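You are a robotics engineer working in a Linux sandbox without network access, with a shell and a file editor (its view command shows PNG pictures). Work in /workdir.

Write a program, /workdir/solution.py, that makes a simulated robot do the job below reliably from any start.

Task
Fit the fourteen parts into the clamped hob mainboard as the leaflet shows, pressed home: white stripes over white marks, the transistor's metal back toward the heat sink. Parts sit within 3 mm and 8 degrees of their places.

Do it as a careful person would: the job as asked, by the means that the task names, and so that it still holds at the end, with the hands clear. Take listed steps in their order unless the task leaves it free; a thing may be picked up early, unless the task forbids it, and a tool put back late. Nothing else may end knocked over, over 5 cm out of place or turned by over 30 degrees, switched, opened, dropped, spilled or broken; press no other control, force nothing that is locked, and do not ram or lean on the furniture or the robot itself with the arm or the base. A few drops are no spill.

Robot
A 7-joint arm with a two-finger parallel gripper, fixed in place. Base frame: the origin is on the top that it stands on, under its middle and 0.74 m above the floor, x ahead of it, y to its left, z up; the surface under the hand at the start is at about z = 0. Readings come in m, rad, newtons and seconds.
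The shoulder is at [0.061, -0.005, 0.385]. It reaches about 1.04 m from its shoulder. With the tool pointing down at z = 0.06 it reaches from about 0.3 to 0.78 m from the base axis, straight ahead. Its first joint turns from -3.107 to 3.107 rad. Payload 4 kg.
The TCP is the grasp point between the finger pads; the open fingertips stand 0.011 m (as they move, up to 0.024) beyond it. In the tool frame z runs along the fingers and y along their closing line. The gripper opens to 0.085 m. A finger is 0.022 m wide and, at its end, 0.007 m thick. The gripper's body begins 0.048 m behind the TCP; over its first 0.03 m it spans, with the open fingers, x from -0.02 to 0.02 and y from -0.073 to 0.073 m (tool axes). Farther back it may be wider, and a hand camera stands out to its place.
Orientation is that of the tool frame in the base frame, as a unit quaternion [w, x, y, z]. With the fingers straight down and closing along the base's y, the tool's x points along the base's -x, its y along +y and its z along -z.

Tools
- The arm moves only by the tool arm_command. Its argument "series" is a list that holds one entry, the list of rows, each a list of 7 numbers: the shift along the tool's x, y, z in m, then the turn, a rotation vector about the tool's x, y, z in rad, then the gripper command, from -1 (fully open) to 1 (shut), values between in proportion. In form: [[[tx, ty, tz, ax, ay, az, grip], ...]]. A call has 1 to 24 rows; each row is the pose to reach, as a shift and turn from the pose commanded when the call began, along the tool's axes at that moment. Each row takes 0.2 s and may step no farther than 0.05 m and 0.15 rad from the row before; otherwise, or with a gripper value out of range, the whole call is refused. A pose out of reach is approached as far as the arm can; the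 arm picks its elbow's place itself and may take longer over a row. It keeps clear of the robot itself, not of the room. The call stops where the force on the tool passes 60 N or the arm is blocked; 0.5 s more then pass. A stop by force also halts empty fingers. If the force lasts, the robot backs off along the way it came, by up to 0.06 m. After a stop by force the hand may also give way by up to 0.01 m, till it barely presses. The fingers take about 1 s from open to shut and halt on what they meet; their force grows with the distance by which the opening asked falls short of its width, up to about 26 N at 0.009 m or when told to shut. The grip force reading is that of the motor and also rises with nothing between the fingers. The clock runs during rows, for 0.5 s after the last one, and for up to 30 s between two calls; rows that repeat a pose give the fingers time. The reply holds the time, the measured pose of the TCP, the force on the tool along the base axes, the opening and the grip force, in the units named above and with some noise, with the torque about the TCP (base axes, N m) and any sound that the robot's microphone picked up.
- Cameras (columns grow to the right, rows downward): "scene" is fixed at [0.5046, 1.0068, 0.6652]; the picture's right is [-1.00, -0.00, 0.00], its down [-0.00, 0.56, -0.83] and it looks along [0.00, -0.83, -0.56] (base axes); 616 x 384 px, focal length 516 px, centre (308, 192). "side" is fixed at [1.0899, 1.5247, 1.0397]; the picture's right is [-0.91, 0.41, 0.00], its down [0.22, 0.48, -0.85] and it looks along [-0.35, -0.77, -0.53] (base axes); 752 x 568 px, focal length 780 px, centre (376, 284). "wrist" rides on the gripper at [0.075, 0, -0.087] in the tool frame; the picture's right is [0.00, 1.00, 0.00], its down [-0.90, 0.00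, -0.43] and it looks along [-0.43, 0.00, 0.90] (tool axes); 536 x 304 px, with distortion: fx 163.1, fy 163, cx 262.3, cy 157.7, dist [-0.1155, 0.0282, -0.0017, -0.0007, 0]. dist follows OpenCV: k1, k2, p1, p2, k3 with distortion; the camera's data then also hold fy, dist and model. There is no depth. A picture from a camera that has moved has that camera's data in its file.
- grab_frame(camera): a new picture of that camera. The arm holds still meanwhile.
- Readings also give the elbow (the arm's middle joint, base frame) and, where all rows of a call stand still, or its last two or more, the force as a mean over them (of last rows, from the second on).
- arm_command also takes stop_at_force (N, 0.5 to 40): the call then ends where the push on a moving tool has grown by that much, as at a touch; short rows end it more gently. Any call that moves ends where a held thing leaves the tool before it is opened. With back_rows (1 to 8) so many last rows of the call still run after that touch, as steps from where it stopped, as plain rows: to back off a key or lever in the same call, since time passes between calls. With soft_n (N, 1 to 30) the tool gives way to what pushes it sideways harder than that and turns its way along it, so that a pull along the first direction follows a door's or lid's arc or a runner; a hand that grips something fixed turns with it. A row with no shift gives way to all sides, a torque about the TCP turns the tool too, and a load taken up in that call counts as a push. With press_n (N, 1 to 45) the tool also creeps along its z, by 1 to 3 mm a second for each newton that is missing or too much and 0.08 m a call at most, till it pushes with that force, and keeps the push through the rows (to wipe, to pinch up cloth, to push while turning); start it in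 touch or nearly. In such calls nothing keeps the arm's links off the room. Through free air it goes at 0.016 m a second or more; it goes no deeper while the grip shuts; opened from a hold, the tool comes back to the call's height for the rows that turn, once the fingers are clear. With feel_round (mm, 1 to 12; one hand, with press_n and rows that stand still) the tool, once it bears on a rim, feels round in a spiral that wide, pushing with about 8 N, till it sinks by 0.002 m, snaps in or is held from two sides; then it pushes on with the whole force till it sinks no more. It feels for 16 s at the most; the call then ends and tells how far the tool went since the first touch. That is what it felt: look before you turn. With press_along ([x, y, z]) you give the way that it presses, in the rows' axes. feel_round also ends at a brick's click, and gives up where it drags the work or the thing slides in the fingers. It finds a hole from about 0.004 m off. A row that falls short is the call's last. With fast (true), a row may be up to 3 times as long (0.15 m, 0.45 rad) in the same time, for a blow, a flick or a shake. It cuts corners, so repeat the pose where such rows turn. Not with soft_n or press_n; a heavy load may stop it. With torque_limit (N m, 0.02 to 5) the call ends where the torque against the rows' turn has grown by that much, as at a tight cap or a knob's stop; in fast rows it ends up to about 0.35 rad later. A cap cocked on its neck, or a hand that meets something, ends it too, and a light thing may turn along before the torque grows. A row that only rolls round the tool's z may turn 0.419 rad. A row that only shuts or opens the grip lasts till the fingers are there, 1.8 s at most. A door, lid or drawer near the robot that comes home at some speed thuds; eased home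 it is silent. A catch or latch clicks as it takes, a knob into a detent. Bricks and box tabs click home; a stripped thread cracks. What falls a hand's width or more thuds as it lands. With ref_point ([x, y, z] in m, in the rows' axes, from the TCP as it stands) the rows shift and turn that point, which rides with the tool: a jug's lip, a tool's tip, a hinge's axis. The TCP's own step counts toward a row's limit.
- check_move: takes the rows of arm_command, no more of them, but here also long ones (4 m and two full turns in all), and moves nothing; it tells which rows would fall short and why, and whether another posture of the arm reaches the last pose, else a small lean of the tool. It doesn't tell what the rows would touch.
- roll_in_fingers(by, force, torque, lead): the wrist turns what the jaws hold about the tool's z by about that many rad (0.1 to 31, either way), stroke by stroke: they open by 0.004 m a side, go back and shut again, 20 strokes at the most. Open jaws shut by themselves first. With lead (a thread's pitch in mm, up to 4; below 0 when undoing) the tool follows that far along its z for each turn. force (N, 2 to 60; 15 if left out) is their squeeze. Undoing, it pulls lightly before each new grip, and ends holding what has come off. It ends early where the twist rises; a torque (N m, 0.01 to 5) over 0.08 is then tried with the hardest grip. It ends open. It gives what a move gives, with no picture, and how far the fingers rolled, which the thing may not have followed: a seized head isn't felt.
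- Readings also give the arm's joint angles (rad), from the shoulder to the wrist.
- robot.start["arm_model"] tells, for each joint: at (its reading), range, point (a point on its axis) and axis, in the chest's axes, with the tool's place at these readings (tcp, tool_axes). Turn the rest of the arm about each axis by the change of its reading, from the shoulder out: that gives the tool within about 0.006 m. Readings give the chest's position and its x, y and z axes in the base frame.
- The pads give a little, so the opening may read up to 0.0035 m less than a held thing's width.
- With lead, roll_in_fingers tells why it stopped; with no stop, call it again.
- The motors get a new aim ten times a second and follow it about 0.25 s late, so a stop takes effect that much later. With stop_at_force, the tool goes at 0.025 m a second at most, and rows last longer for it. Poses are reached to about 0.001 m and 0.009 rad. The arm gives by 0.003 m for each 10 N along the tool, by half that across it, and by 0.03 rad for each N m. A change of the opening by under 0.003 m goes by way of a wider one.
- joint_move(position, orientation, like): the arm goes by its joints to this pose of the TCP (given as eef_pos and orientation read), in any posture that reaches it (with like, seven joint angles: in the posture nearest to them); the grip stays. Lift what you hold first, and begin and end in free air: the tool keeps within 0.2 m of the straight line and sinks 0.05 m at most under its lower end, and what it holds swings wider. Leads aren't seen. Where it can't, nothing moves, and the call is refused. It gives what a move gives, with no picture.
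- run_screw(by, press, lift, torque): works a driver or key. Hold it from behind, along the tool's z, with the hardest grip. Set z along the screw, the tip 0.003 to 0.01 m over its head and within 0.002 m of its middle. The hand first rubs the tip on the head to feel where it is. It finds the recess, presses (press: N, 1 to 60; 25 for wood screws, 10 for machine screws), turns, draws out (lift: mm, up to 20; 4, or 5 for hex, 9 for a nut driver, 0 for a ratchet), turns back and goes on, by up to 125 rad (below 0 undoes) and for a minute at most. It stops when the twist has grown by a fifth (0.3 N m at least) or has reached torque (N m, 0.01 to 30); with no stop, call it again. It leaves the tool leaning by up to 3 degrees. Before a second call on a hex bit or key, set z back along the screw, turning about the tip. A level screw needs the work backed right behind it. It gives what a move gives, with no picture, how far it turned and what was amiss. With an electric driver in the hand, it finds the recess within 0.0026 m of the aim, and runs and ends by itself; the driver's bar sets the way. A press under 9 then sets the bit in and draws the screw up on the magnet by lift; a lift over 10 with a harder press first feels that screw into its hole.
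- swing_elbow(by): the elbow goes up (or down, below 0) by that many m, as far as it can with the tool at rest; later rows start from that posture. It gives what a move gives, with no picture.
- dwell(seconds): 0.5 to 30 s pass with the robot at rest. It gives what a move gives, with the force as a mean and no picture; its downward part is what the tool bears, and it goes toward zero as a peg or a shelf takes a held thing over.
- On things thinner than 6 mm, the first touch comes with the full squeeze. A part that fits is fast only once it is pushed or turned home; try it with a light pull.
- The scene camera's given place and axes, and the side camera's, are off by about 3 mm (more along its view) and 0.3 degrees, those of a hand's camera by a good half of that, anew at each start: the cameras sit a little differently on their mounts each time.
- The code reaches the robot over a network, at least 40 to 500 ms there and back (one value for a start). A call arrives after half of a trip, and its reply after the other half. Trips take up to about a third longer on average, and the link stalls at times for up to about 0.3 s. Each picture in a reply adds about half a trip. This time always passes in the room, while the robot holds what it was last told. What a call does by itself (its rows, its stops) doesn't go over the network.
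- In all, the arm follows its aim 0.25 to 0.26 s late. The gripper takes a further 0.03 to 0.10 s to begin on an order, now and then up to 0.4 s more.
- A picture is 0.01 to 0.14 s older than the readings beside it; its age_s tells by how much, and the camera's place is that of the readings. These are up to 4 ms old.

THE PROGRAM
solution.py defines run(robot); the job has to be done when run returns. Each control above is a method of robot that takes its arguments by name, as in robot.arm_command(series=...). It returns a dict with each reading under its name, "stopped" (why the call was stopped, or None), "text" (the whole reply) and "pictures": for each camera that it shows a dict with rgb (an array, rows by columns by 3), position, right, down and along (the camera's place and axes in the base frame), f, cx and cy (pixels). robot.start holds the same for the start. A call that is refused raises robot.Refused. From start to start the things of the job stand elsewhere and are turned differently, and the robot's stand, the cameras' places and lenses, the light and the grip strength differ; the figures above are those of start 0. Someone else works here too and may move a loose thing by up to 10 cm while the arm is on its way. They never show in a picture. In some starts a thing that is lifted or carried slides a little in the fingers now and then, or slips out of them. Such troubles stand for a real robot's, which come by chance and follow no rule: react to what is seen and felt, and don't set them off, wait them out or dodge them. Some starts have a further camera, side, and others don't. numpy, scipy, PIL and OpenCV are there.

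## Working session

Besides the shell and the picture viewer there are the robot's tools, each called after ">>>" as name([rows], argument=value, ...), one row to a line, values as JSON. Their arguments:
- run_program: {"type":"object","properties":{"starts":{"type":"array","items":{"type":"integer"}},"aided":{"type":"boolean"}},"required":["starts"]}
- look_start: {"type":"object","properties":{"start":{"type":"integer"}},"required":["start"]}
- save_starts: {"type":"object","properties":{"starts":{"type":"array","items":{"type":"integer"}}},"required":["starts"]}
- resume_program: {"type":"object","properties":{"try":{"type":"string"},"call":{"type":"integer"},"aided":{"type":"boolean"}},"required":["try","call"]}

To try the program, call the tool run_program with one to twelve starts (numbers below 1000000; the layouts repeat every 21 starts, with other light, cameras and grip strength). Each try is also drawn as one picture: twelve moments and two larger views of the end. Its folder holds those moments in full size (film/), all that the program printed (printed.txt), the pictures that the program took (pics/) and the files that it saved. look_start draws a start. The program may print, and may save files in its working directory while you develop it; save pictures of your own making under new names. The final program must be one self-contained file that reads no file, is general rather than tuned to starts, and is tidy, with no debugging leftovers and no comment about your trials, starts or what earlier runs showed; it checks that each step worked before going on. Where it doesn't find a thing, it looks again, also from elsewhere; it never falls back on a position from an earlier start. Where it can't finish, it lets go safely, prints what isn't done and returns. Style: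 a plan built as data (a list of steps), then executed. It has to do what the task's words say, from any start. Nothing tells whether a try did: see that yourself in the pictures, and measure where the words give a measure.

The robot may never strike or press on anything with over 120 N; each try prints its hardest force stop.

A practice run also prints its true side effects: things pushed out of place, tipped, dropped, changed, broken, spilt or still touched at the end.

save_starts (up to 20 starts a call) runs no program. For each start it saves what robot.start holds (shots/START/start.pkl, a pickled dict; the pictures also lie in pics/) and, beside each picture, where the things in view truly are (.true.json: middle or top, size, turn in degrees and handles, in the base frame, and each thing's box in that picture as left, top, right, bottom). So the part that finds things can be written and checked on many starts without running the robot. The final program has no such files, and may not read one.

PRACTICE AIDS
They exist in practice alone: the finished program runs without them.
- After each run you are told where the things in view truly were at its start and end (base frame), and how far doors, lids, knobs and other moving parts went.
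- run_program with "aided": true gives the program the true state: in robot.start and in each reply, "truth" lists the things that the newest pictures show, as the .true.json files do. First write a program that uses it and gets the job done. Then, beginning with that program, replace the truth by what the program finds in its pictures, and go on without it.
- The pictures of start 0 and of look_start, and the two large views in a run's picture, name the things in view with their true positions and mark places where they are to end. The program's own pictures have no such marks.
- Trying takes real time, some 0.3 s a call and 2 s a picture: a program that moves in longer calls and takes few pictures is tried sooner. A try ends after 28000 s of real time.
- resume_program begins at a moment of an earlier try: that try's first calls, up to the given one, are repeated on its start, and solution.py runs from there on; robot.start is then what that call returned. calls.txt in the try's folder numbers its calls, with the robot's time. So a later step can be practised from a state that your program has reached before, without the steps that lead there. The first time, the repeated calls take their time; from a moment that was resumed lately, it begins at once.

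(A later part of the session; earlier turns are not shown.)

```bash
cd /workdir && cat src/a_geom.py src/b_parts.py src/c_arm.py
```

```text
import functools
import itertools
from dataclasses import dataclass, field

import cv2
import numpy as np
from scipy.optimize import least_squares
from scipy.spatial import ConvexHull
from scipy.spatial.transform import Rotation

MM = 0.001
DEG = np.pi / 180
X, Y, Z = np.eye(3)


# ---------------------------------------------------------------- geometry

def unit(v):
    return np.asarray(v, float) / (np.linalg.norm(v) + 1e-12)


def turn(vector):
    return cv2.Rodrigues(np.asarray(vector, float))[0]


def turn_vector(R):
    return Rotation.from_matrix(R).as_rotvec()


def wrap(angle):
    return (angle + np.pi) % (2 * np.pi) - np.pi


def frame(R=None, at=(0, 0, 0)):
    T = np.eye(4)
    T[:3, 3] = at
    if R is not None:
        T[:3, :3] = R
    return T


def inverse(T):
    return frame(T[:3, :3].T, -T[:3, :3].T @ T[:3, 3])


def apply(T, points):
    return np.asarray(points) @ T[:3, :3].T + T[:3, 3]


def shifted(T, by):
    return frame(T[:3, :3], T[:3, 3] + by)


def turned(T, vector, about):
    R = turn(vector)
    return frame(R @ T[:3, :3], about + R @ (T[:3, 3] - about))


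def gap(A, B):
    """Distance and angle between two poses."""
    return np.linalg.norm(A[:3, 3] - B[:3, 3]), np.linalg.norm(turn_vector(A[:3, :3].T @ B[:3, :3]))


def between(A, B, s):
    R = A[:3, :3] @ turn(s * turn_vector(A[:3, :3].T @ B[:3, :3]))
    return frame(R, A[:3, 3] + s * (B[:3, 3] - A[:3, 3]))


def swing(a, b):
    """The smallest rotation that takes direction a to direction b."""
    axis = np.cross(a, b)
    angle = np.arctan2(np.linalg.norm(axis), np.dot(a, b))
    return turn(angle * unit(axis if angle < 3.1415 else np.cross(a, X if abs(a[0]) < 0.9 else Y)))


def lattice(*axes):
    return np.array(list(itertools.product(*axes)), float)


def box_skin(low, high, step):
    """Points on the surface of a box."""
    points = lattice(*[np.linspace(a, b, int(np.ceil((b - a) / step)) + 1) for a, b in zip(low, high)])
    return points[(np.isclose(points, low) | np.isclose(points, high)).any(1)]


def tube_skin(radius, heights, count=14):
    angles = np.arange(count) * 2 * np.pi / count
    return np.array([[radius * np.cos(a), radius * np.sin(a), z] for z in heights for a in angles])



# ---------------------------------------------------------------- what things look like, in mm

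PIN = 6 * MM
BOARD_SIZE = np.array([216, 133]) * MM
BOARD_TOP = 20 * MM
FOAM_SIZE = np.array([190, 146]) * MM
FOAM_TOP = 14 * MM
LEAFLET_FOOT = np.array([420, 193]) * MM
LEAFLET_SLANT = 27 * DEG
SHARP = ('black', 'brown', 'grey', 'white', 'yellow', 'green', 'blue', 'purple')


class Solid:
    """A convex prism of one paint: an outline across one axis, and its ends along that axis."""

    def __init__(self, paint, outline, low, high, axis=2):
        self.paint, self.ends = paint, np.array([low, high]) * MM
        self.outline = np.array(outline, float) * MM
        self.axes = np.eye(3)[[i for i in range(3) if i != axis] + [axis]]
        self.edges = np.roll(self.outline, -1, 0) - self.outline
        self.out = np.array([unit(edge[::-1] * (1, -1)) for edge in self.edges])
        self.out *= np.sign(self.out[0] @ (self.outline[0] - self.outline.mean(0)))
        self.normals = np.vstack([np.c_[self.out, 0 * self.out[:, 0]], -Z, Z]) @ self.axes
        self.offsets = np.r_[(self.out * self.outline).sum(1), self.ends * (-1, 1)]
        self.corners = np.array([(*corner, end) for corner in self.outline for end in self.ends]) @ self.axes

    def patches(self, step):
        """Small pieces of the faces, and strips along their edges, as rows of middle and normal times area."""
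        def spread(low, high):
            count = max(1, round(abs(high - low) / step))
            return low + (high - low) * (np.arange(count) + 0.5) / count

        def rows(flat, heights, normal, area):
            points = np.array([(*point, height) for point in flat for height in heights])
            return np.c_[points @ self.axes, np.tile(normal @ self.axes * area / len(points), (len(points), 1))]

        cap = lattice(*map(spread, self.outline.min(0), self.outline.max(0)))
        cap = cap[(cap @ self.out.T <= self.offsets[:-2]).all(1)]
        lids, heights, tall = list(zip(self.ends[:, None], (-Z, Z))), spread(*self.ends), np.ptp(self.ends)
        faces, strips = [rows(cap, end, way, cv2.contourArea(np.float32(self.outline))) for end, way in lids], []
        for i, (corner, edge) in enumerate(zip(self.outline, self.edges)):
            length, out = np.linalg.norm(edge), np.r_[self.out[i], 0]
            line = corner + np.outer(spread(0, length), edge / length)
            faces.append(rows(line, heights, out, length * tall))
            strips += [rows(line, end, normal, length * MM) for end, way in lids for normal in (way, out)]
            if self.out[i] @ self.out[i - 1] < 0.8:
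                strips += [rows([corner], heights, np.r_[self.out[k], 0], tall * MM) for k in (i, i - 1)]
        return [(self.paint, np.vstack(faces))] + [('edge', np.vstack(strips))] * (self.paint in SHARP)


def block(paint, length, width, low, high, x=0, y=0):
    return Solid(paint, np.array([(-1, -1), (1, -1), (1, 1), (-1, 1)]) * (length / 2, width / 2) + (x, y), low, high)


def arc(radius, start=0, end=337.5, count=16):
    angles = np.linspace(start, end, count) * DEG
    return radius * np.c_[np.cos(angles), np.sin(angles)]


class Thing:
    """Solids that move together."""

    def __init__(self, solids, pose=None):
        self.solids, self.pose = solids, pose
        self.normals = np.vstack([solid.normals for solid in solids]).astype(np.float32)
        self.offsets = np.concatenate([solid.offsets for solid in solids]).astype(np.float32)
        self.starts = np.cumsum([0] + [len(solid.offsets) for solid in solids[:-1]])
        self.corners = np.vstack([solid.corners for solid in solids])
        self.centre = (self.corners.min(0) + self.corners.max(0)) / 2
        self.radius = np.linalg.norm(self.corners - self.centre, axis=1).max()

    def cast(self, eye, rays):
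        """For rays from the eye, in the thing's own frame: how far along each it is met, by each solid."""
        along = self.normals @ rays.T.astype(np.float32) + np.float32(1e-12)
        reach = (self.offsets - self.normals @ eye.astype(np.float32))[:, None] / along
        enter = np.maximum.reduceat(np.where(along < 0, reach, -np.inf), self.starts)
        leave = np.minimum.reduceat(np.where(along < 0, np.inf, reach), self.starts)
        return np.where((enter < leave) & (enter > 0), enter, np.inf)

    def boxes(self):
        bounds = [(solid.corners.min(0), solid.corners.max(0)) for solid in self.solids]
        return [(self.pose @ frame(at=(low + high) / 2), (high - low) / 2) for low, high in bounds]


class Part(Thing):
    """A part's own frame has its origin under the body's middle, z up and x along the board when it is fitted."""

    def __init__(self, name, seat, pins, solids, shape='box', turns=(0, 180), stands=False):
        self.name, self.shape, self.turns, self.stands = name, shape, turns, stands
        self.fitted, self.missed, self.failed = False, [], []
        self.lead = 0.03 if turns == (0,) else 0.008
        self.seat = np.r_[np.array(seat) * MM, 0]
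        body = np.vstack([solid.corners for solid in solids])
        self.size = np.r_[2 * np.abs(body[:, :2]).max(0), body[:, 2].max()]
        self.middle = Z * self.size[2] / 2
        pins = [np.append(pin, 0)[:2] for pin in pins]
        self.pins = np.array([(*pin, 0) for pin in pins]).reshape(-1, 3) * MM
        super().__init__(solids + [block('pin', 0.6, 0.6, -PIN / MM, -0.5, *pin) for pin in pins])
        self.paints = sorted({'edge'} | {solid.paint for solid in self.solids})
        self.fine, self.coarse = self.surface(self.radius / 14), self.surface(self.radius / 6)
        areas = np.bincount(self.fine[2], np.linalg.norm(self.fine[1], axis=1), len(self.paints))
        self.telling = max((area * (1 if paint == 'black' else 3), paint) for area, paint in zip(areas, self.paints) if paint in PAINTS)[1]
        self.hull = self.corners[ConvexHull(self.corners).vertices]
        self.skin = np.vstack([self.coarse[0][::4], self.hull])
        self.rests = self.balances()

    def boxes(self):
        return [(self.pose @ frame(at=self.middle), self.size / 2)]

    def balances(self):
        """The directions in the part's frame that may point up when it lies still on a level surface."""
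        planes = ConvexHull(self.hull).equations
        normals, heights = planes[:, :3], -planes[:, :3] @ self.middle - planes[:, 3]
        steady = ((normals * heights[:, None]) @ normals.T - heights < 1e-5).all(1)
        ups = [Z] if self.shape == 'rod' else [Z, -Z, Y, X] if self.shape == 'can' else [Z, -Z]
        for up in -normals[steady][np.argsort(heights[steady])] if self.shape != 'rod' else ():
            if abs(up[2]) < 0.95 and all((turn(angle * DEG * Z) @ up) @ other < 0.9 for angle in self.turns for other in ups[2:]):
                ups.append(up)
        return ups

    def surface(self, step):
        """The middles, the normals times the areas, and the paints' numbers of patches that cover the part."""
        patches = [item for solid in self.solids for item in solid.patches(step)]
        paints = np.concatenate([[self.paints.index(paint)] * len(rows) for paint, rows in patches])
        points, areas = np.hsplit(np.vstack([rows for _, rows in patches]).astype(np.float32), 2)
        outside = points + 0.02 * MM * areas / np.linalg.norm(areas, axis=1, keepdims=True)
        bare = np.maximum.reduceat(outside @ self.normals.T - self.offsets, self.starts, 1).min(1) > 0
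        return points[bare], areas[bare], paints[bare]


def printed_box(paint, length, width, height):
    return [block(paint, length, width, 0, height), block('print', 0.65 * length, 4.5, height - 0.1, height + 0.05)]


def can_capacitor(paint, radius, height):
    stripe = np.vstack([arc(radius + 0.3, 148, 212, 4), [(-0.62 * radius, -0.3 * radius), (-0.62 * radius, 0.3 * radius)]])
    return [Solid(paint, arc(radius), 0, height), Solid('white', stripe, 3, height + 0.05),
            Solid('any', arc(0.6 * radius), 1, height + 0.1)]


def parts_list():
    """The parts in the leaflet's order, with their seats on the board."""
    return [
        Part('heat sink', (-56, 42), (-28, 28),
             [block('metal', 80, 28, 0, 5)] + [block(*fin, x) for x in np.linspace(-39.2, 39.2, 13)
                                               for fin in (('metal', 1.6, 27.8, 4, 31.9), ('ridge', 0.8, 28, 5, 32))], stands=True),
        Part('transistor', (-82, 23), (-5.4, 0, 5.4),
             [block('black', 16, 3.6, 0, 21, y=-0.7), block('any', 15.5, 1.4, 0, 20.9, y=1.8), block('ridge', 15, 0.6, 20, 21, y=1.8)], turns=(0,)),
        Part('rectifier', (-36, 23), (-12.5, -2.5, 5, 12.5),
             [Solid('brown', [(-15, 0), (15, 0), (15, 20), (-10, 20), (-15, 15)], -2.5, 2.5, 1)], turns=(0,)),
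        Part('black capacitor', (80, 42), (-15, 15), printed_box('black', 36, 17, 28)),
        Part('ring choke', (24, 42), (-8, 8),
             [block('black', 26, 14, 0, 3), Solid('copper', arc(16.5) + (0, 19.5), -4.5, 4.5, 1),
              Solid('copper', arc(13.5) + (0, 19.5), -7.9, 7.9, 1), Solid('any', arc(7) + (0, 19.5), -8, 8, 1)], 'ring'),
        Part('transformer', (78, 0), ((-6, -6), (6, -6), (-6, 6), (6, 6)),
             [block('black', 17, 17, 0, 2), block('black', 21, 7, 2, 21), block('red', 13.5, 19, 3.5, 18)], stands=True),
        Part('grey capacitor', (20, 0), (-13, 13), printed_box('grey', 32, 19, 30)),
        Part('control card', (-58, -6), (-12, 5, 12),
             [block('black', 30, 4, 0, 4), block('green', 40, 1.6, 4, 28), block('black', 18, 2, 11, 21, -5, -1.8),
              block('any', 10, 0.4, 9, 23, 11, -1)], turns=(0,)),
        Part('relay', (4, -42), (-6, 6), printed_box('white', 19, 16, 16)),
        Part('yellow capacitor', (-34, -42), (-10.5, 10.5), printed_box('yellow', 27, 13, 22)),
        Part('fuse', (-82, -42), (), [Solid(paint, arc(3.15, 0, 330, 12) + (0, 3.15), low, high, 0) for paint, low, high in
                                      (('metal', -16, -10), ('white', -10, 10), ('metal', 10, 16))], 'rod'),
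        Part('buzzer', (93, -42), (-5, 5), [Solid('black', arc(8), 0, 14), Solid('brass', arc(1.9), 1, 14.05)], 'can'),
        Part('purple can', (64, -42), (-2.5, 2.5), can_capacitor('purple', 6, 21), 'can', turns=(0,)),
        Part('blue can', (36, -42), (-3.75, 3.75), can_capacitor('blue', 7.5, 25), 'can', turns=(0,)),
    ]


def board_solids():
    return [block('slate', 253, 147, -20, -1.5), block('orange', 216, 133, -2, 0),
            *[block('any', 14, 14, -2, 3, x) for x in (-112, 112)], *[block('any', 7, 10, 0, 11, x, -42) for x in (-94, -70)],
            block('white', 9, 18, -1, 0.05, 29, -42), block('white', 8, 16, -1, 0.05, 58, -42)]


def foam_solids():
    length, width = FOAM_SIZE / MM
    return [block('pink', length, width, -2, 0), block('shade', length + 1, width + 1, -FOAM_TOP / MM, -1)]


def leaflet_solids():
    """A block whose front is the leaflet's slanting face."""
    return [block('any', LEAFLET_FOOT[0] / MM + 10, 174, 0, 302, y=84)]


def stand_solids():
    return [block('any', 220, 360, -5, 105, 20, 45), block('any', 120, 120, 0, 500, 60), block('any', 220, 220, 0, 60)]


def hand_solids(width):
    """Generous bounds of what the hand hides from its camera."""
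    tip, inner = fingertip(width) / MM, width / 2 / MM
    fingers = [block('any', length, thick + 1, tip - 40, tip - short, y=side * (inner + back + thick / 2))
               for side in (-1, 1) for length, thick, back, short in ((23, 7, 0, -0.5), (16, 7, 7, 6))]
    return fingers + [Solid('any', [(-inner - 17, tip - 33), (inner + 17, tip - 33), (85, -66), (85, -80), (-85, -80), (-85, -66)],
                            -20, 20, 0)]

# ---------------------------------------------------------------- the arm

STROKE = 0.085
LOOK_OPENING = 0.02
DOWNWARD = np.diag([1.0, -1.0, -1.0])


def fingertip(width):
    """How far the fingertips stand beyond the TCP at this opening."""
    link = 0.05715
    return 0.011 + link * (np.sqrt(1 - (width / 2 / link - 0.1045) ** 2) - 0.769)


def grip_for(opening):
    return float(np.clip(1 - 2 * opening / STROKE, -1, 1))


class Kinematics:
    def __init__(self, start):
        model, chest = start['arm_model'], np.array(start['chest position'])
        self.zero, self.limits = np.array(model['at']), np.array(model['range'])
        self.points = np.array(model['point']) + chest
        self.axes = np.array([unit(axis) for axis in model['axis']])
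        self.tool = frame(Rotation.from_matrix(np.array(model['tool_axes']).T).as_matrix(), model['tcp'] + chest)
        self.skew = np.array([np.cross(np.eye(3), axis) for axis in self.axes])
        tool, points, _ = self.forward(np.zeros(7))
        self.shoulder = np.array([*points[0, :2], points[1, 2]])
        self.upper, self.lower, self.hand = np.diff([*points[[1, 3, 5], 2], tool[2, 3]])

    def forward(self, joints):
        delta = (np.asarray(joints) - self.zero)[:, None, None]
        turns = np.eye(3) + np.sin(delta) * self.skew + (1 - np.cos(delta)) * self.skew @ self.skew
        R, t, points, axes = np.eye(3), np.zeros(3), np.empty((7, 3)), np.empty((7, 3))
        for i in range(7):
            points[i], axes[i] = R @ self.points[i] + t, R @ self.axes[i]
            R = R @ turns[i]
            t = points[i] - R @ self.points[i]
        return frame(R, t) @ self.tool, points, axes

    def margin(self, joints):
        return np.minimum(joints - self.limits[:, 0], self.limits[:, 1] - joints).min(-1)

    def postures(self, T):
        """Postures with the elbow up that put the tool at T, as (ease, joints), the easiest first."""
        reach = T[:3, 3] - self.hand * T[:3, 2] - self.shoulder
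        length = np.linalg.norm(reach)
        if not 0.262 < length < self.upper + self.lower - 0.012 or np.hypot(*reach[:2]) < 0.15:
            return []
        ahead = reach / length
        up = unit(Z - ahead * ahead[2])
        cosine = (self.upper ** 2 + length ** 2 - self.lower ** 2) / (2 * self.upper * length)
        found = []
        for swivel in (0, 0.35, -0.35, 0.7, -0.7):
            arm = cosine * ahead + np.sqrt(1 - cosine ** 2) * turn(swivel * ahead) @ up
            forearm = (reach - self.upper * arm) / self.lower
            j1, j2 = np.arctan2(arm[1], arm[0]), np.arccos(arm[2])
            R = turn(j1 * Z) @ turn(j2 * Y)
            x, y, z = R.T @ forearm
            j3, j4 = -np.arctan2(y, x), np.arccos(np.clip(z, -1, 1))
            W = (R @ turn(-j3 * Z) @ turn(j4 * Y)).T @ T[:3, :3] @ np.diag([-1, -1, 1])
            for side in (1, -1):
                j5, j6 = -np.arctan2(side * W[1, 2], side * W[0, 2]), side * np.arccos(np.clip(W[2, 2], -1, 1))
                j7 = -np.arctan2(side * W[2, 1], -side * W[2, 0])
                joints = np.array([j1, j2, j3, j4, j5, j6, j7])
                room = self.margin(joints)
                if room > 0.08 and abs(j5) < 2.1:
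                    found.append((min(room, 0.5) - 0.3 * abs(swivel) - 0.03 * abs(j5), joints))
        return sorted(found, key=lambda item: -item[0])

    def track(self, joints, poses):
        """The posture in which the least joint motion through these poses ends, or None if it meets a limit."""
        for T in poses:
            for _ in range(6):
                tool, points, axes = self.forward(joints)
                miss = np.r_[T[:3, 3] - tool[:3, 3], 0.3 * cv2.Rodrigues(T[:3, :3] @ tool[:3, :3].T)[0].ravel()]
                if np.linalg.norm(miss) < 2 * MM:
                    break
                jacobian = np.vstack([np.cross(axes, tool[:3, 3] - points).T, 0.3 * axes.T])
                step = jacobian.T @ np.linalg.solve(jacobian @ jacobian.T + 1e-4 * np.eye(6), miss)
                joints = joints + step * min(1, 0.25 / np.abs(step).max())
            if self.margin(joints) < 0.04 or np.linalg.norm(miss) > 5 * MM or points[3, 2] < 0.36:
                return None
        return joints

    def ease(self, T):
        found = self.postures(T)
        return found[0][0] if found else -np.inf

    def bearing(self, T):
        """A pose as azimuth, radius, height, lean and roll about the arm's column."""
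        x, y = T[:2, 3] - self.shoulder[:2]
        azimuth = np.arctan2(y, x)
        R = turn(-azimuth * Z) @ T[:3, :3]
        lean = swing(-Z, R[:, 2])
        level = lean.T @ R
        return np.array([azimuth, np.hypot(x, y), T[2, 3], *turn_vector(lean)[:2], np.arctan2(level[1, 0], level[0, 0])])

    def pose(self, bearing):
        azimuth, radius, height, lean_x, lean_y, roll = bearing
        R = turn(azimuth * Z) @ turn([lean_x, lean_y, 0]) @ turn(roll * Z) @ DOWNWARD
        return frame(R, [*(self.shoulder[:2] + radius * np.array([np.cos(azimuth), np.sin(azimuth)])), height])


class Arm:
    def __init__(self, robot):
        self.robot, self.kinematics, self.grip = robot, Kinematics(robot.start), -1.0
        self.read(robot.start)
        self.aim = self.pose

    def read(self, reply):
        w, x, y, z = reply['orientation']
        self.pose = frame(Rotation.from_quat([x, y, z, w]).as_matrix(), reply['eef_pos'])
        self.joints, self.force = np.array(reply['joint angles']), np.array(reply['force'])
        self.width, self.stopped, self.reply = reply['width'], reply['stopped'], reply

    def rows(self, poses, grips):
        steps = [inverse(self.aim) @ T for T in poses]
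        return [[*map(float, S[:3, 3]), *map(float, turn_vector(S[:3, :3])), float(g)] for S, g in zip(steps, grips)]

    def follow(self, poses, grips=None, **options):
        """Run the tool through these poses; tells whether it got to the last one."""
        grips = [self.grip] * len(poses) if grips is None else grips
        for i in range(0, len(poses), 22):
            batch = poses[i:i + 22]
            self.read(self.robot.arm_command(series=[self.rows(batch, grips[i:i + 22])], **options))
            self.aim, self.grip = batch[-1], grips[i + len(batch) - 1]
            short = 'out of reach' in self.reply['text']
            if self.stopped or short or 'press_n' in options:
                self.aim = self.pose
            if self.stopped or short:
                return False
        return True

    def line(self, start, end, step=0.045, angle=0.13):
        distance, turning = gap(start, end)
        count = max(1, int(np.ceil(max(distance / step, turning / angle))))
        return [between(start, end, (k + 1) / count) for k in range(count)]

    def move(self, T, step=0.045, rest=1, **options):
        return self.follow(self.line(self.aim, T, step) + [T] * rest, **options)

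    def open_to(self, width, wait=0):
        self.follow([self.aim] * (1 + wait), [grip_for(width)] * (1 + wait))

    def rest(self):
        """Wait until the tool has caught up with its aim; tells whether it is about there."""
        for _ in range(3):
            before = self.pose
            if gap(before, self.aim)[0] > 1.8 * MM:
                self.follow([self.aim])
            if gap(before, self.pose)[0] < 0.5 * MM:
                break
        away = gap(self.pose, self.aim)[0]
        self.aim = self.pose if away > 2.5 * MM else self.aim
        return away < 0.015

    def rise(self, height):
        """Go straight up, also past a stop."""
        goal = shifted(self.aim, Z * height)
        if height > 0 and not self.move(goal, step=0.008 if height < 0.07 else 0.03, rest=0):
            self.move(shifted(self.aim, Z * max(goal[2, 3] - self.aim[2, 3], 0)), step=0.008, rest=0)

    def miss(self, T, point):
        return apply(T, point) - apply(self.pose, point)

    def steer(self, T, point, **options):
        """Move so that this point of the tool comes to where it is at T; a slight turn is left as it is."""
        twist = turn_vector(T[:3, :3] @ self.pose[:3, :3].T)
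        aim = turned(self.aim, twist * (np.linalg.norm(twist) > 0.016), apply(self.aim, point))
        return self.move(shifted(aim, self.miss(T, point)), **options)

    def jump(self, T, joints):
        x, y, z, w = map(float, Rotation.from_matrix(T[:3, :3]).as_quat())
        try:
            self.read(self.robot.joint_move(position=T[:3, 3].tolist(), orientation=[w, x, y, z], like=joints.tolist()))
        except self.robot.Refused:
            return False
        self.aim = self.pose
        return not self.stopped
```

```bash
cd /workdir && cat src/d_world.py src/g_travel.py src/h_plan.py
```

```text
# ---------------------------------------------------------------- keeping clear, and choosing grips

PAD = 22 * MM
HAND = np.vstack([box_skin((-20, -38, -100), (20, 38, -48), 13), tube_skin(39, (-100, -120, -140)),
                  tube_skin(48, np.arange(-160, -400, -30)), box_skin((-56, -19, -124), (-33, 19, -83), 13),
                  box_skin((40, -46, -173), (83, 46, -144), 23),
                  [(x, y, z) for x, z in ((62, -93), (74, -88), (86, -83), (98, -107), (74, -118), (50, -110))
                   for y in (-14, 0, 14)]]) * MM
FINGER = np.vstack([lattice(np.linspace(-11, 11, 7), (0, 3.3, 6.7), (0, -4, -9, -16, -26, -37)),
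                    lattice((-7.5, 0, 7.5), (10, 13.7), (-6.5, -12, -18, -25, -32)),
                    [(x, y, z) for x in (-17, -6, 6, 17) for y, z in ((8, -39), (17, -39), (24, -43), (31, -48),
                                                                     (36, -56), (36, -70), (36, -85))]]) * MM


def finger_points(width):
    points = FINGER + [0, width / 2, fingertip(width)]
    return np.vstack([points, points * [1, -1, 1]])


class Obstacles:
    """The table and a set of boxes, each given as its pose and half size."""

    def __init__(self, boxes):
        self.table = 0.0
        self.back = np.array([inverse(T) for T, _ in boxes]).reshape(-1, 4, 4)
        self.half = np.array([half for _, half in boxes]).reshape(-1, 3)

    def distances(self, points, which=slice(None)):
        back = self.back[which]
        over = np.abs(points @ back[:, :3, :3].transpose(0, 2, 1) + back[:, None, :3, 3]) - self.half[which, None]
        return np.sqrt((np.maximum(over, 0) ** 2).sum(-1)) + np.minimum(over.max(-1), 0)

    def clearance(self, points, enough=0.03):
        middle = (points.min(0) + points.max(0)) / 2
        near = self.distances(middle[None])[:, 0] < np.linalg.norm(points.max(0) - middle) + enough
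        return min(enough, points[:, 2].min() - self.table, self.distances(points, near).min(initial=1))

    def shortfall(self, T, widths, fingers, body):
        """By how much the hand at T lacks these clearances at these openings; at most zero if it is clear."""
        lack = fingers - self.clearance(apply(T, np.vstack([finger_points(w) for w in widths])), fingers + 0.01)
        return max(lack, body - self.clearance(apply(T, HAND), body + 0.01))

    def above(self, T, points, margin):
        """The pose raised until these points of the tool have this much room."""
        while T[2, 3] < 0.5 and (lack := margin - self.clearance(apply(T, points), margin + 0.01)) > 0:
            T = shifted(T, Z * max(lack, 2 * MM))
        return T


@dataclass
class Grip:
    """The tool's pose in the part's frame."""
    hand: np.ndarray
    width: float
    hold: float


def contact_patch(part, axis):
    """Points of the part's middle section that pads closing along this axis would bear on, and the width there."""
    x, y, z = (np.linspace(-s / 2, s / 2, int(s / (1.3 * MM)) + 2) for s in part.size)
    line = np.linspace(-0.7, 0.7, 2) * MM
    if part.shape == 'can' and abs(axis[2]) < 0.5:
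        return part.middle + lattice(line, z) @ np.stack([np.cross(Z, axis), Z]), part.size[0]
    if part.shape == 'rod':
        return part.middle + lattice(line, x) @ np.stack([np.cross(X, axis), X]), part.size[1]
    along = np.argmax(np.abs(axis))
    points = lattice(*[[0] if i == along else values for i, values in enumerate((x, y, z))])
    if part.shape == 'ring' and along == 0:
        points = lattice([0], y, (part.size[2] - part.size[0]) / 2 + np.linspace(-2, 2, 4) * MM)
    if along == 2:
        return part.middle - Z * PIN / 2 + points, part.size[2] + PIN
    return part.middle + points, part.size[along]


def closing_axes(part, pose):
    """Directions in the part's frame along which the fingers may close, as it lies."""
    up = pose[2, :3]
    if part.shape == 'rod':
        return [unit(np.cross(X, up))]
    if part.shape == 'can' and abs(up[2]) < 0.95:
        return [unit(np.cross(Z, up))] + [Z] * int(abs(up[2]) < 0.3)
    if part.shape == 'can':
        return [turn(angle * Z) @ X for angle in np.arange(0, 180, 30) * DEG]
    return [axis for axis in (X, Y, Z) if abs(axis @ up) < 0.62]


def best_grip(part, axes, places, least):
    """The firmest grip with these tool axes that is clear at each place (pose, obstacles, play, clearance)."""
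    patch, width = contact_patch(part, axes[:, 1])
    flat, across = (patch - part.middle) @ axes[:, [0, 2]], (patch[0] - part.middle) @ axes[:, 1]
    step = 1.0 * MM
    span = np.abs(flat[:, 0]).max() + 8 * MM
    tips = lattice(np.arange(-int(span / step), int(span / step) + 1) * step,
                   np.arange(flat[:, 1].min() + 2 * MM, min(flat[:, 1].max() + 6 * MM, flat[:, 1].min() + 0.03), step))
    inside = np.minimum(PAD / 2 - np.abs(flat[:, 0] - tips[:, :1]), tips[:, 1:] - flat[:, 1])
    cover = np.clip(inside / (2 * MM), 0, 1)
    weight = cover.sum(1) + 1e-9
    centre = cover @ flat / weight[:, None]
    spread = np.sqrt(np.maximum(cover @ (flat ** 2).sum(1) / weight - (centre ** 2).sum(1), 0))
    lever = np.linalg.norm((centre @ axes[:, [0, 2]].T)[:, :2], axis=1)
    hold = 5 * np.tanh(spread / (5 * MM)) - 0.12 * lever / MM - 0.03 * np.abs(centre[:, 0] - tips[:, 0]) / MM
    hold -= 0.02 * (tips[:, 1] - flat[:, 1].min()) / MM
    hold[spread < least] = -np.inf
    while np.isfinite(hold.max()):
        i = np.argmax(hold)
        hand = frame(axes, part.middle + axes @ [tips[i, 0], across, tips[i, 1] - fingertip(width)])
        for pose, obstacles, play, clear in places:
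            lack = obstacles.shortfall(pose @ hand, (width, min(width + 2 * play, STROKE)), clear, clear + 4 * MM)
            if lack > 0:
                hold[np.linalg.norm(tips - tips[i], axis=1) < max(lack, step / 2)] = -np.inf
                break
        else:
            return Grip(hand, width, hold[i])
    return None


def tool_axes(part, pose, tilts):
    """Tool axes in the part's frame for each way to close on it, with the fingers tilted by these angles."""
    for axis in closing_axes(part, pose):
        down = unit(axis * (axis @ pose[2, :3]) - pose[2, :3])
        for y, tilt in itertools.product((axis, -axis), tilts):
            z = turn(tilt * DEG * y) @ down
            yield np.stack([np.cross(y, z), y, z], 1), tilt


# ---------------------------------------------------------------- travelling and looking

def route(arm, goal, joints, obstacles, points):
    """Tool poses from the arm's aim up, across and down to the goal, turning as the joints would on the way there."""
    kinematics = arm.kinematics
    start, end = kinematics.bearing(arm.aim), kinematics.bearing(goal)

    def attitude(share):
        T = kinematics.forward(arm.joints + share * (joints - arm.joints))[0]
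        return turn(-kinematics.bearing(T)[0] * Z) @ T[:3, :3]

    first, last = (turn_vector(attitude(share).T @ turn(-bearing[0] * Z) @ T[:3, :3])
                   for share, bearing, T in ((0, start, arm.aim), (1, end, goal)))
    length = max(gap(arm.aim, goal)[0], 0.2 * np.abs(joints - arm.joints).max())
    shares, path = np.linspace(0, 1, 3 + int(length / 0.015)), []
    for share in shares:
        bearing = start + share * (end - start)
        T = kinematics.pose(bearing)
        T[:3, :3] = turn(bearing[0] * Z) @ attitude(share) @ turn(first + share * (last - first))
        path.append(obstacles.above(T, points, min(0.035, 0.009 + 0.4 * length * min(share, 1 - share))))
    heights = np.array([T[2, 3] for T in path])
    for i, T in enumerate(path):
        T[2, 3] = (heights - 0.015 * np.maximum(np.abs(np.arange(len(path)) - i) - 2, 0)).max()
    rising = arm.line(arm.aim, path[0], 0.02) + [path[0]] if path[0][2, 3] > arm.aim[2, 3] + MM else []
    poses = [path[0]]
    for T, ahead in zip(path[1:], path[2:] + [None]):
        if ahead is None or len(arm.line(poses[-1], ahead, 0.04)) > 1:
            poses += arm.line(poses[-1], T, 0.04)
    if path[-1][2, 3] > goal[2, 3] + MM:
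        poses += [path[-1]] * 2 + arm.line(path[-1], goal, 0.015)
    return rising, poses[1:] + [goal] * 2


def detour(arm, goal, joints, obstacles, points):
    """Postures that lead by the joints from above the arm's aim to above the goal, clear of the obstacles."""
    kinematics = arm.kinematics
    for lifts in sorted(lattice(*[(0, 0.04, 0.09, 0.16, 0.26)] * 2), key=sum):
        tops = [obstacles.above(shifted(T, lift * Z), points, 0.03) for T, lift in zip((arm.aim, goal), lifts)]
        first, last = (kinematics.track(posture, arm.line(T, top)) for posture, T, top in zip((arm.joints, joints), (arm.aim, goal), tops))
        if first is not None and last is not None:
            postures = np.linspace(first, last, 4 * int(np.ceil(np.abs(last - first).max() / 0.8 + 0.01)) + 1)
            if all(obstacles.clearance(apply(kinematics.forward(posture)[0], points)) > 0.022 for posture in postures):
                return tops[0], postures[4::4]
    return None


def travel(arm, goal, obstacles, opening=None, load=(), onward=()):
    """Take the tool to the goal clear of the obstacles, setting the opening on the way; tells whether it is there."""
    kinematics = arm.kinematics
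    openings = [arm.width] if opening is None else np.linspace(arm.width, opening, 4)
    points = np.vstack([HAND, *map(finger_points, openings), np.reshape(load, (-1, 3))])
    grip = arm.grip if opening is None else grip_for(opening)

    def sound(joints, poses):
        reached = kinematics.track(joints, [*poses, *onward])
        return reached is not None and abs(reached[4]) < 2.4 and abs(reached[2]) < 1.2 and kinematics.margin(reached) > 0.07

    def postures():
        found = [item for item in kinematics.postures(goal) if sound(item[1], [goal])]
        return [joints for _, joints in sorted(found, key=lambda item: np.linalg.norm(item[1] - arm.joints) - 6 * item[0])]

    for joints in postures()[:4]:
        rising, poses = route(arm, goal, joints, obstacles, points)
        if sound(arm.joints, rising + poses):
            debug('travel', len(poses), arm.joints.round(2), joints.round(2))
            if arm.follow(rising + poses, [arm.grip] * len(rising) + [grip] * len(poses)):
                return arm.rest()
            debug('SHORT', arm.joints.round(2), arm.reply['text'][:200])
            if arm.stopped:
                return False
            break
    for joints in postures():
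        if plan := detour(arm, goal, joints, obstacles, points):
            debug('DETOUR', len(plan[1]), plan[0][2, 3].round(2), arm.joints.round(2), joints.round(2))
            arm.move(plan[0], step=0.03)
            if all(arm.jump(kinematics.forward(posture)[0], posture) for posture in plan[1]):
                rising, poses = route(arm, goal, joints, obstacles, points)
                if arm.follow(rising + poses, [arm.grip] * len(rising) + [grip] * len(poses)):
                    return arm.rest()
            if arm.stopped:
                return False
    return False


def viewpoint(arm, camera, target, direction, radius, distances, obstacles):
    """A tool pose from which the hand camera sees this ball from about that direction, as close as may be."""
    options = []
    ways = [unit(turn(swerve * Z) @ direction + steeper * Z)
            for swerve in (0, 0.5, -0.5) for steeper in (0, 0.6, 2)]
    if direction[2] > 0.95:
        ways = [direction] + [unit(Z + lean * turn(angle * Z) @ X) for angle in np.arange(8) * np.pi / 4 for lean in (0.3, 0.7)]
    for yaw, pitch in lattice(np.arange(16) * np.pi / 8, np.array([-15, 0, 18, 34]) * DEG):
        R = turn(yaw * Z) @ turn(pitch * Y) @ DOWNWARD
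        effort = 0.12 * gap(frame(R), arm.aim)[1]
        for way in ways:
            x, y, z = -way @ R @ camera[:3, :3]
            for distance in distances:
                extent = np.arctan(radius / distance)
                if z > 0.5 and abs(np.arctan(x / z)) < min(0.67, 1 - extent) and extent - 0.8 < np.arctan(y / z) < 0.1 - extent:
                    cost = np.log(distance) + 1.2 * np.arccos(min(way @ direction, 1)) + effort + 0.2 * abs(x / z)
                    options.append((cost, R, target + distance * way))
    sight = np.linspace(0.25, 1, 12)[:, None]
    for _, R, eye in sorted(options, key=lambda option: option[0]):
        T = frame(R, eye - R @ camera[:3, 3])
        if arm.kinematics.ease(T) > 0.15 and obstacles.shortfall(T, [LOOK_OPENING], 0.014, 0.018) <= 0 \
                and obstacles.distances(target + sight * (eye - target) + 0.004 * Z).min(initial=1) > -0.002:
            return T
    return None



# ---------------------------------------------------------------- planning a part's next move

PLAY = 4 * MM
TIGHT_PLAY = 2 * MM
GRAZE = 0.9 * MM * Z  # the fingers may come this much nearer to what is under them
OVER_CLIPS = 10.2 * MM
BARE_TABLE = Obstacles([])


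@dataclass
class Move:
    """A grip, the room that the fingers get on each side before they shut, and where the part goes."""
    score: float
    grip: Grip
    play: float
    goal: np.ndarray


class Planner:
    def __init__(self, scene, kinematics, part):
        self.scene, self.kinematics, self.part, self.obstacles = scene, kinematics, part, scene.obstacles([part])

    def ease(self, pose, axes):
        """How well the arm reaches the part at this pose with these tool axes, and the place above it."""
        tool = pose @ frame(axes, self.part.middle - 0.015 * axes[:, 2])
        return min(self.kinematics.ease(tool), self.kinematics.ease(shifted(tool, 0.06 * Z)))

    def doubt(self, axes):
        """A grip like one that has failed is tried last."""
        return 2.5 * sum(np.trace(axes.T @ other) > 2.85 for other in self.part.failed)

    def fittings(self, pose, around, reachable=True):
        """Moves from this pose straight to the seat, the best first."""
        part, options, moves = self.part, [], []
        for axes, _ in tool_axes(part, pose, (0,) if part.shape == 'rod' else (0, 15, -15, 30, -30, 45, -50, -56, -61, -65)):
            upright = 1 if part.shape == 'rod' else -axes[2, 2]
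            for seat in self.scene.seats(part) if upright > np.cos(46 * DEG) and abs(axes[2, 1]) < 0.5 or part.shape == 'rod' else ():
                if part.shape == 'rod':
                    seat = shifted(seat, Z * OVER_CLIPS) @ turned(frame(), X * np.arctan2(pose[2, 1], pose[2, 2]), part.middle)
                ease = min(self.ease(seat, axes), self.ease(pose, axes) if reachable else 1)
                if ease > 0.05:
                    options.append((3 * ease + 7 * upright - self.doubt(axes), axes, seat))
        for score, axes, seat in sorted(options, key=lambda option: -option[0]):
            if len(moves) < 6:
                grip = best_grip(part, axes, [(shifted(pose, GRAZE), around, PLAY, 1.5 * MM), (seat, self.obstacles, TIGHT_PLAY, 0.6 * MM)], 1.1 * MM)
                moves += [Move(score + grip.hold - 2 * (grip.width > 0.06), grip, PLAY, seat)] if grip else []
        return sorted(moves, key=lambda move: -move.score)

    def ways_to_rest(self, axis, on_side):
        """The part's directions that may point up when fingers closing along this axis set it down."""
        part, up = self.part, self.part.pose[2, :3]
        if part.shape == 'rod':
            return [unit(up * (0, 1, 1))]
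        if part.shape == 'can':
            sides = tube_skin(1, [0], 8) if abs(axis[2]) > 0.5 else [np.cross(Z, axis), np.cross(axis, Z)]
        else:
            sides = [Y, -Y] + [X, -X] * int(part.shape == 'box' and abs(up[0]) > 0.6)
        ends = [-Z] * int(part.shape == 'can' or up[2] < -0.6) + [Z] * int(part.stands and up[2] > 0.6)
        return [way for way in [*sides, *ends * (not on_side)] if abs(way @ axis) < 0.1]

    def spots(self):
        """Free places on the table, the best first."""
        points = Sheet(self.scene.floor(), (0.96, 0.66), 0.03).points.reshape(-1, 3)
        room = self.obstacles.distances(points + 0.01 * Z).min(0) - self.part.radius
        reach = np.linalg.norm(points[:, :2] - self.kinematics.shoulder[:2], axis=1)
        cost = (np.linalg.norm(points - self.scene.board.pose[:3, 3], axis=1) + 0.3 * np.linalg.norm(points - self.part.pose[:3, 3], axis=1)
                - 6 * np.minimum(room, 0.05) + 2 * np.maximum(np.abs(reach - 0.5) - 0.1, 0))
        order = np.argsort(cost)
        return points[order][(self.scene.on_table(points, 0.1) & (room > 0.015))[order]][:40]

    def setting_down(self, grip, rest, exits):
        """The best pose on a free spot for this way of resting, from which one of the exits can be taken."""
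        def room(pose, grip):
            return self.obstacles.shortfall(shifted(pose @ grip.hand, 3 * MM * Z), [min(grip.width + 0.02, STROKE)], 3 * MM, 6 * MM) <= 0

        found = []
        for number, spot in enumerate(self.spots()):
            for yaw in np.arange(0, 360, 30) * DEG:
                pose = frame(turn(yaw * Z), spot) @ rest
                ease = self.ease(pose, grip.hand[:3, :3])
                if ease > 0.15 and room(pose, grip):
                    turning = gap(pose, self.part.pose)[1]
                    onward = [move.score + 5 * after for move in exits[:4]
                              if (after := self.ease(pose, move.grip.hand[:3, :3])) > 0.15 and room(pose, move.grip)]
                    if onward or not exits:
                        found.append((3 * ease + max(onward, default=0) - 0.15 * turning - 0.03 * number, pose))
            if found and number >= 9:
                break
        return max(found, key=lambda item: item[0])[1] if found else None

    def staging(self, on_side=False):
        """The best move that sets the part down elsewhere, so that it can be fitted from there."""
        part, options, exits = self.part, [], {}
        for axes, tilt in tool_axes(part, part.pose, (0, 15, -15, 30, -30, 42, -42, -50, -58)):
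            ease = self.ease(part.pose, axes)
            for up in self.ways_to_rest(axes[:, 1], on_side) if ease > 0 else ():
                lean = np.arccos(np.clip(-axes[:, 2] @ up, -1, 1))
                if lean < 59 * DEG:
                    rest, key = resting(part, swing(up, Z)[None], np.zeros(3), 0)[0], tuple(up.round(1))
                    if key not in exits:
                        exits[key] = self.fittings(rest, BARE_TABLE, False)
                    worth = 0.5 * exits[key][0].score if exits[key] else -3
                    score = worth + 3 * ease - (tilt * DEG) ** 2 - lean ** 2 - 2.5 * abs(axes[2, 1]) - self.doubt(axes)
                    options.append((score, axes, rest, exits[key]))
        options.sort(key=lambda option: -option[0])
        for play, clear, least in ((PLAY, 1.5 * MM, 1.5 * MM), (TIGHT_PLAY, 0.7 * MM, 0.8 * MM), (MM, -0.7 * MM, 0.6 * MM)):
            grips = []
            for score, axes, rest, onward in options:
                if len(grips) < 8:
                    grip = best_grip(part, axes, [(shifted(part.pose, GRAZE * clear / (1.5 * MM)), self.obstacles, play, clear), (rest, BARE_TABLE, PLAY, MM)], least)
                    grips += [(score + 0.7 * grip.hold - 2 * (grip.width > 0.06), grip, rest, onward)] if grip else []
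            for score, grip, rest, onward in sorted(grips, key=lambda item: -item[0]):
                goal = self.setting_down(grip, rest, onward)
                if goal is not None:
                    return Move(score, grip, play, goal)
        return None
```

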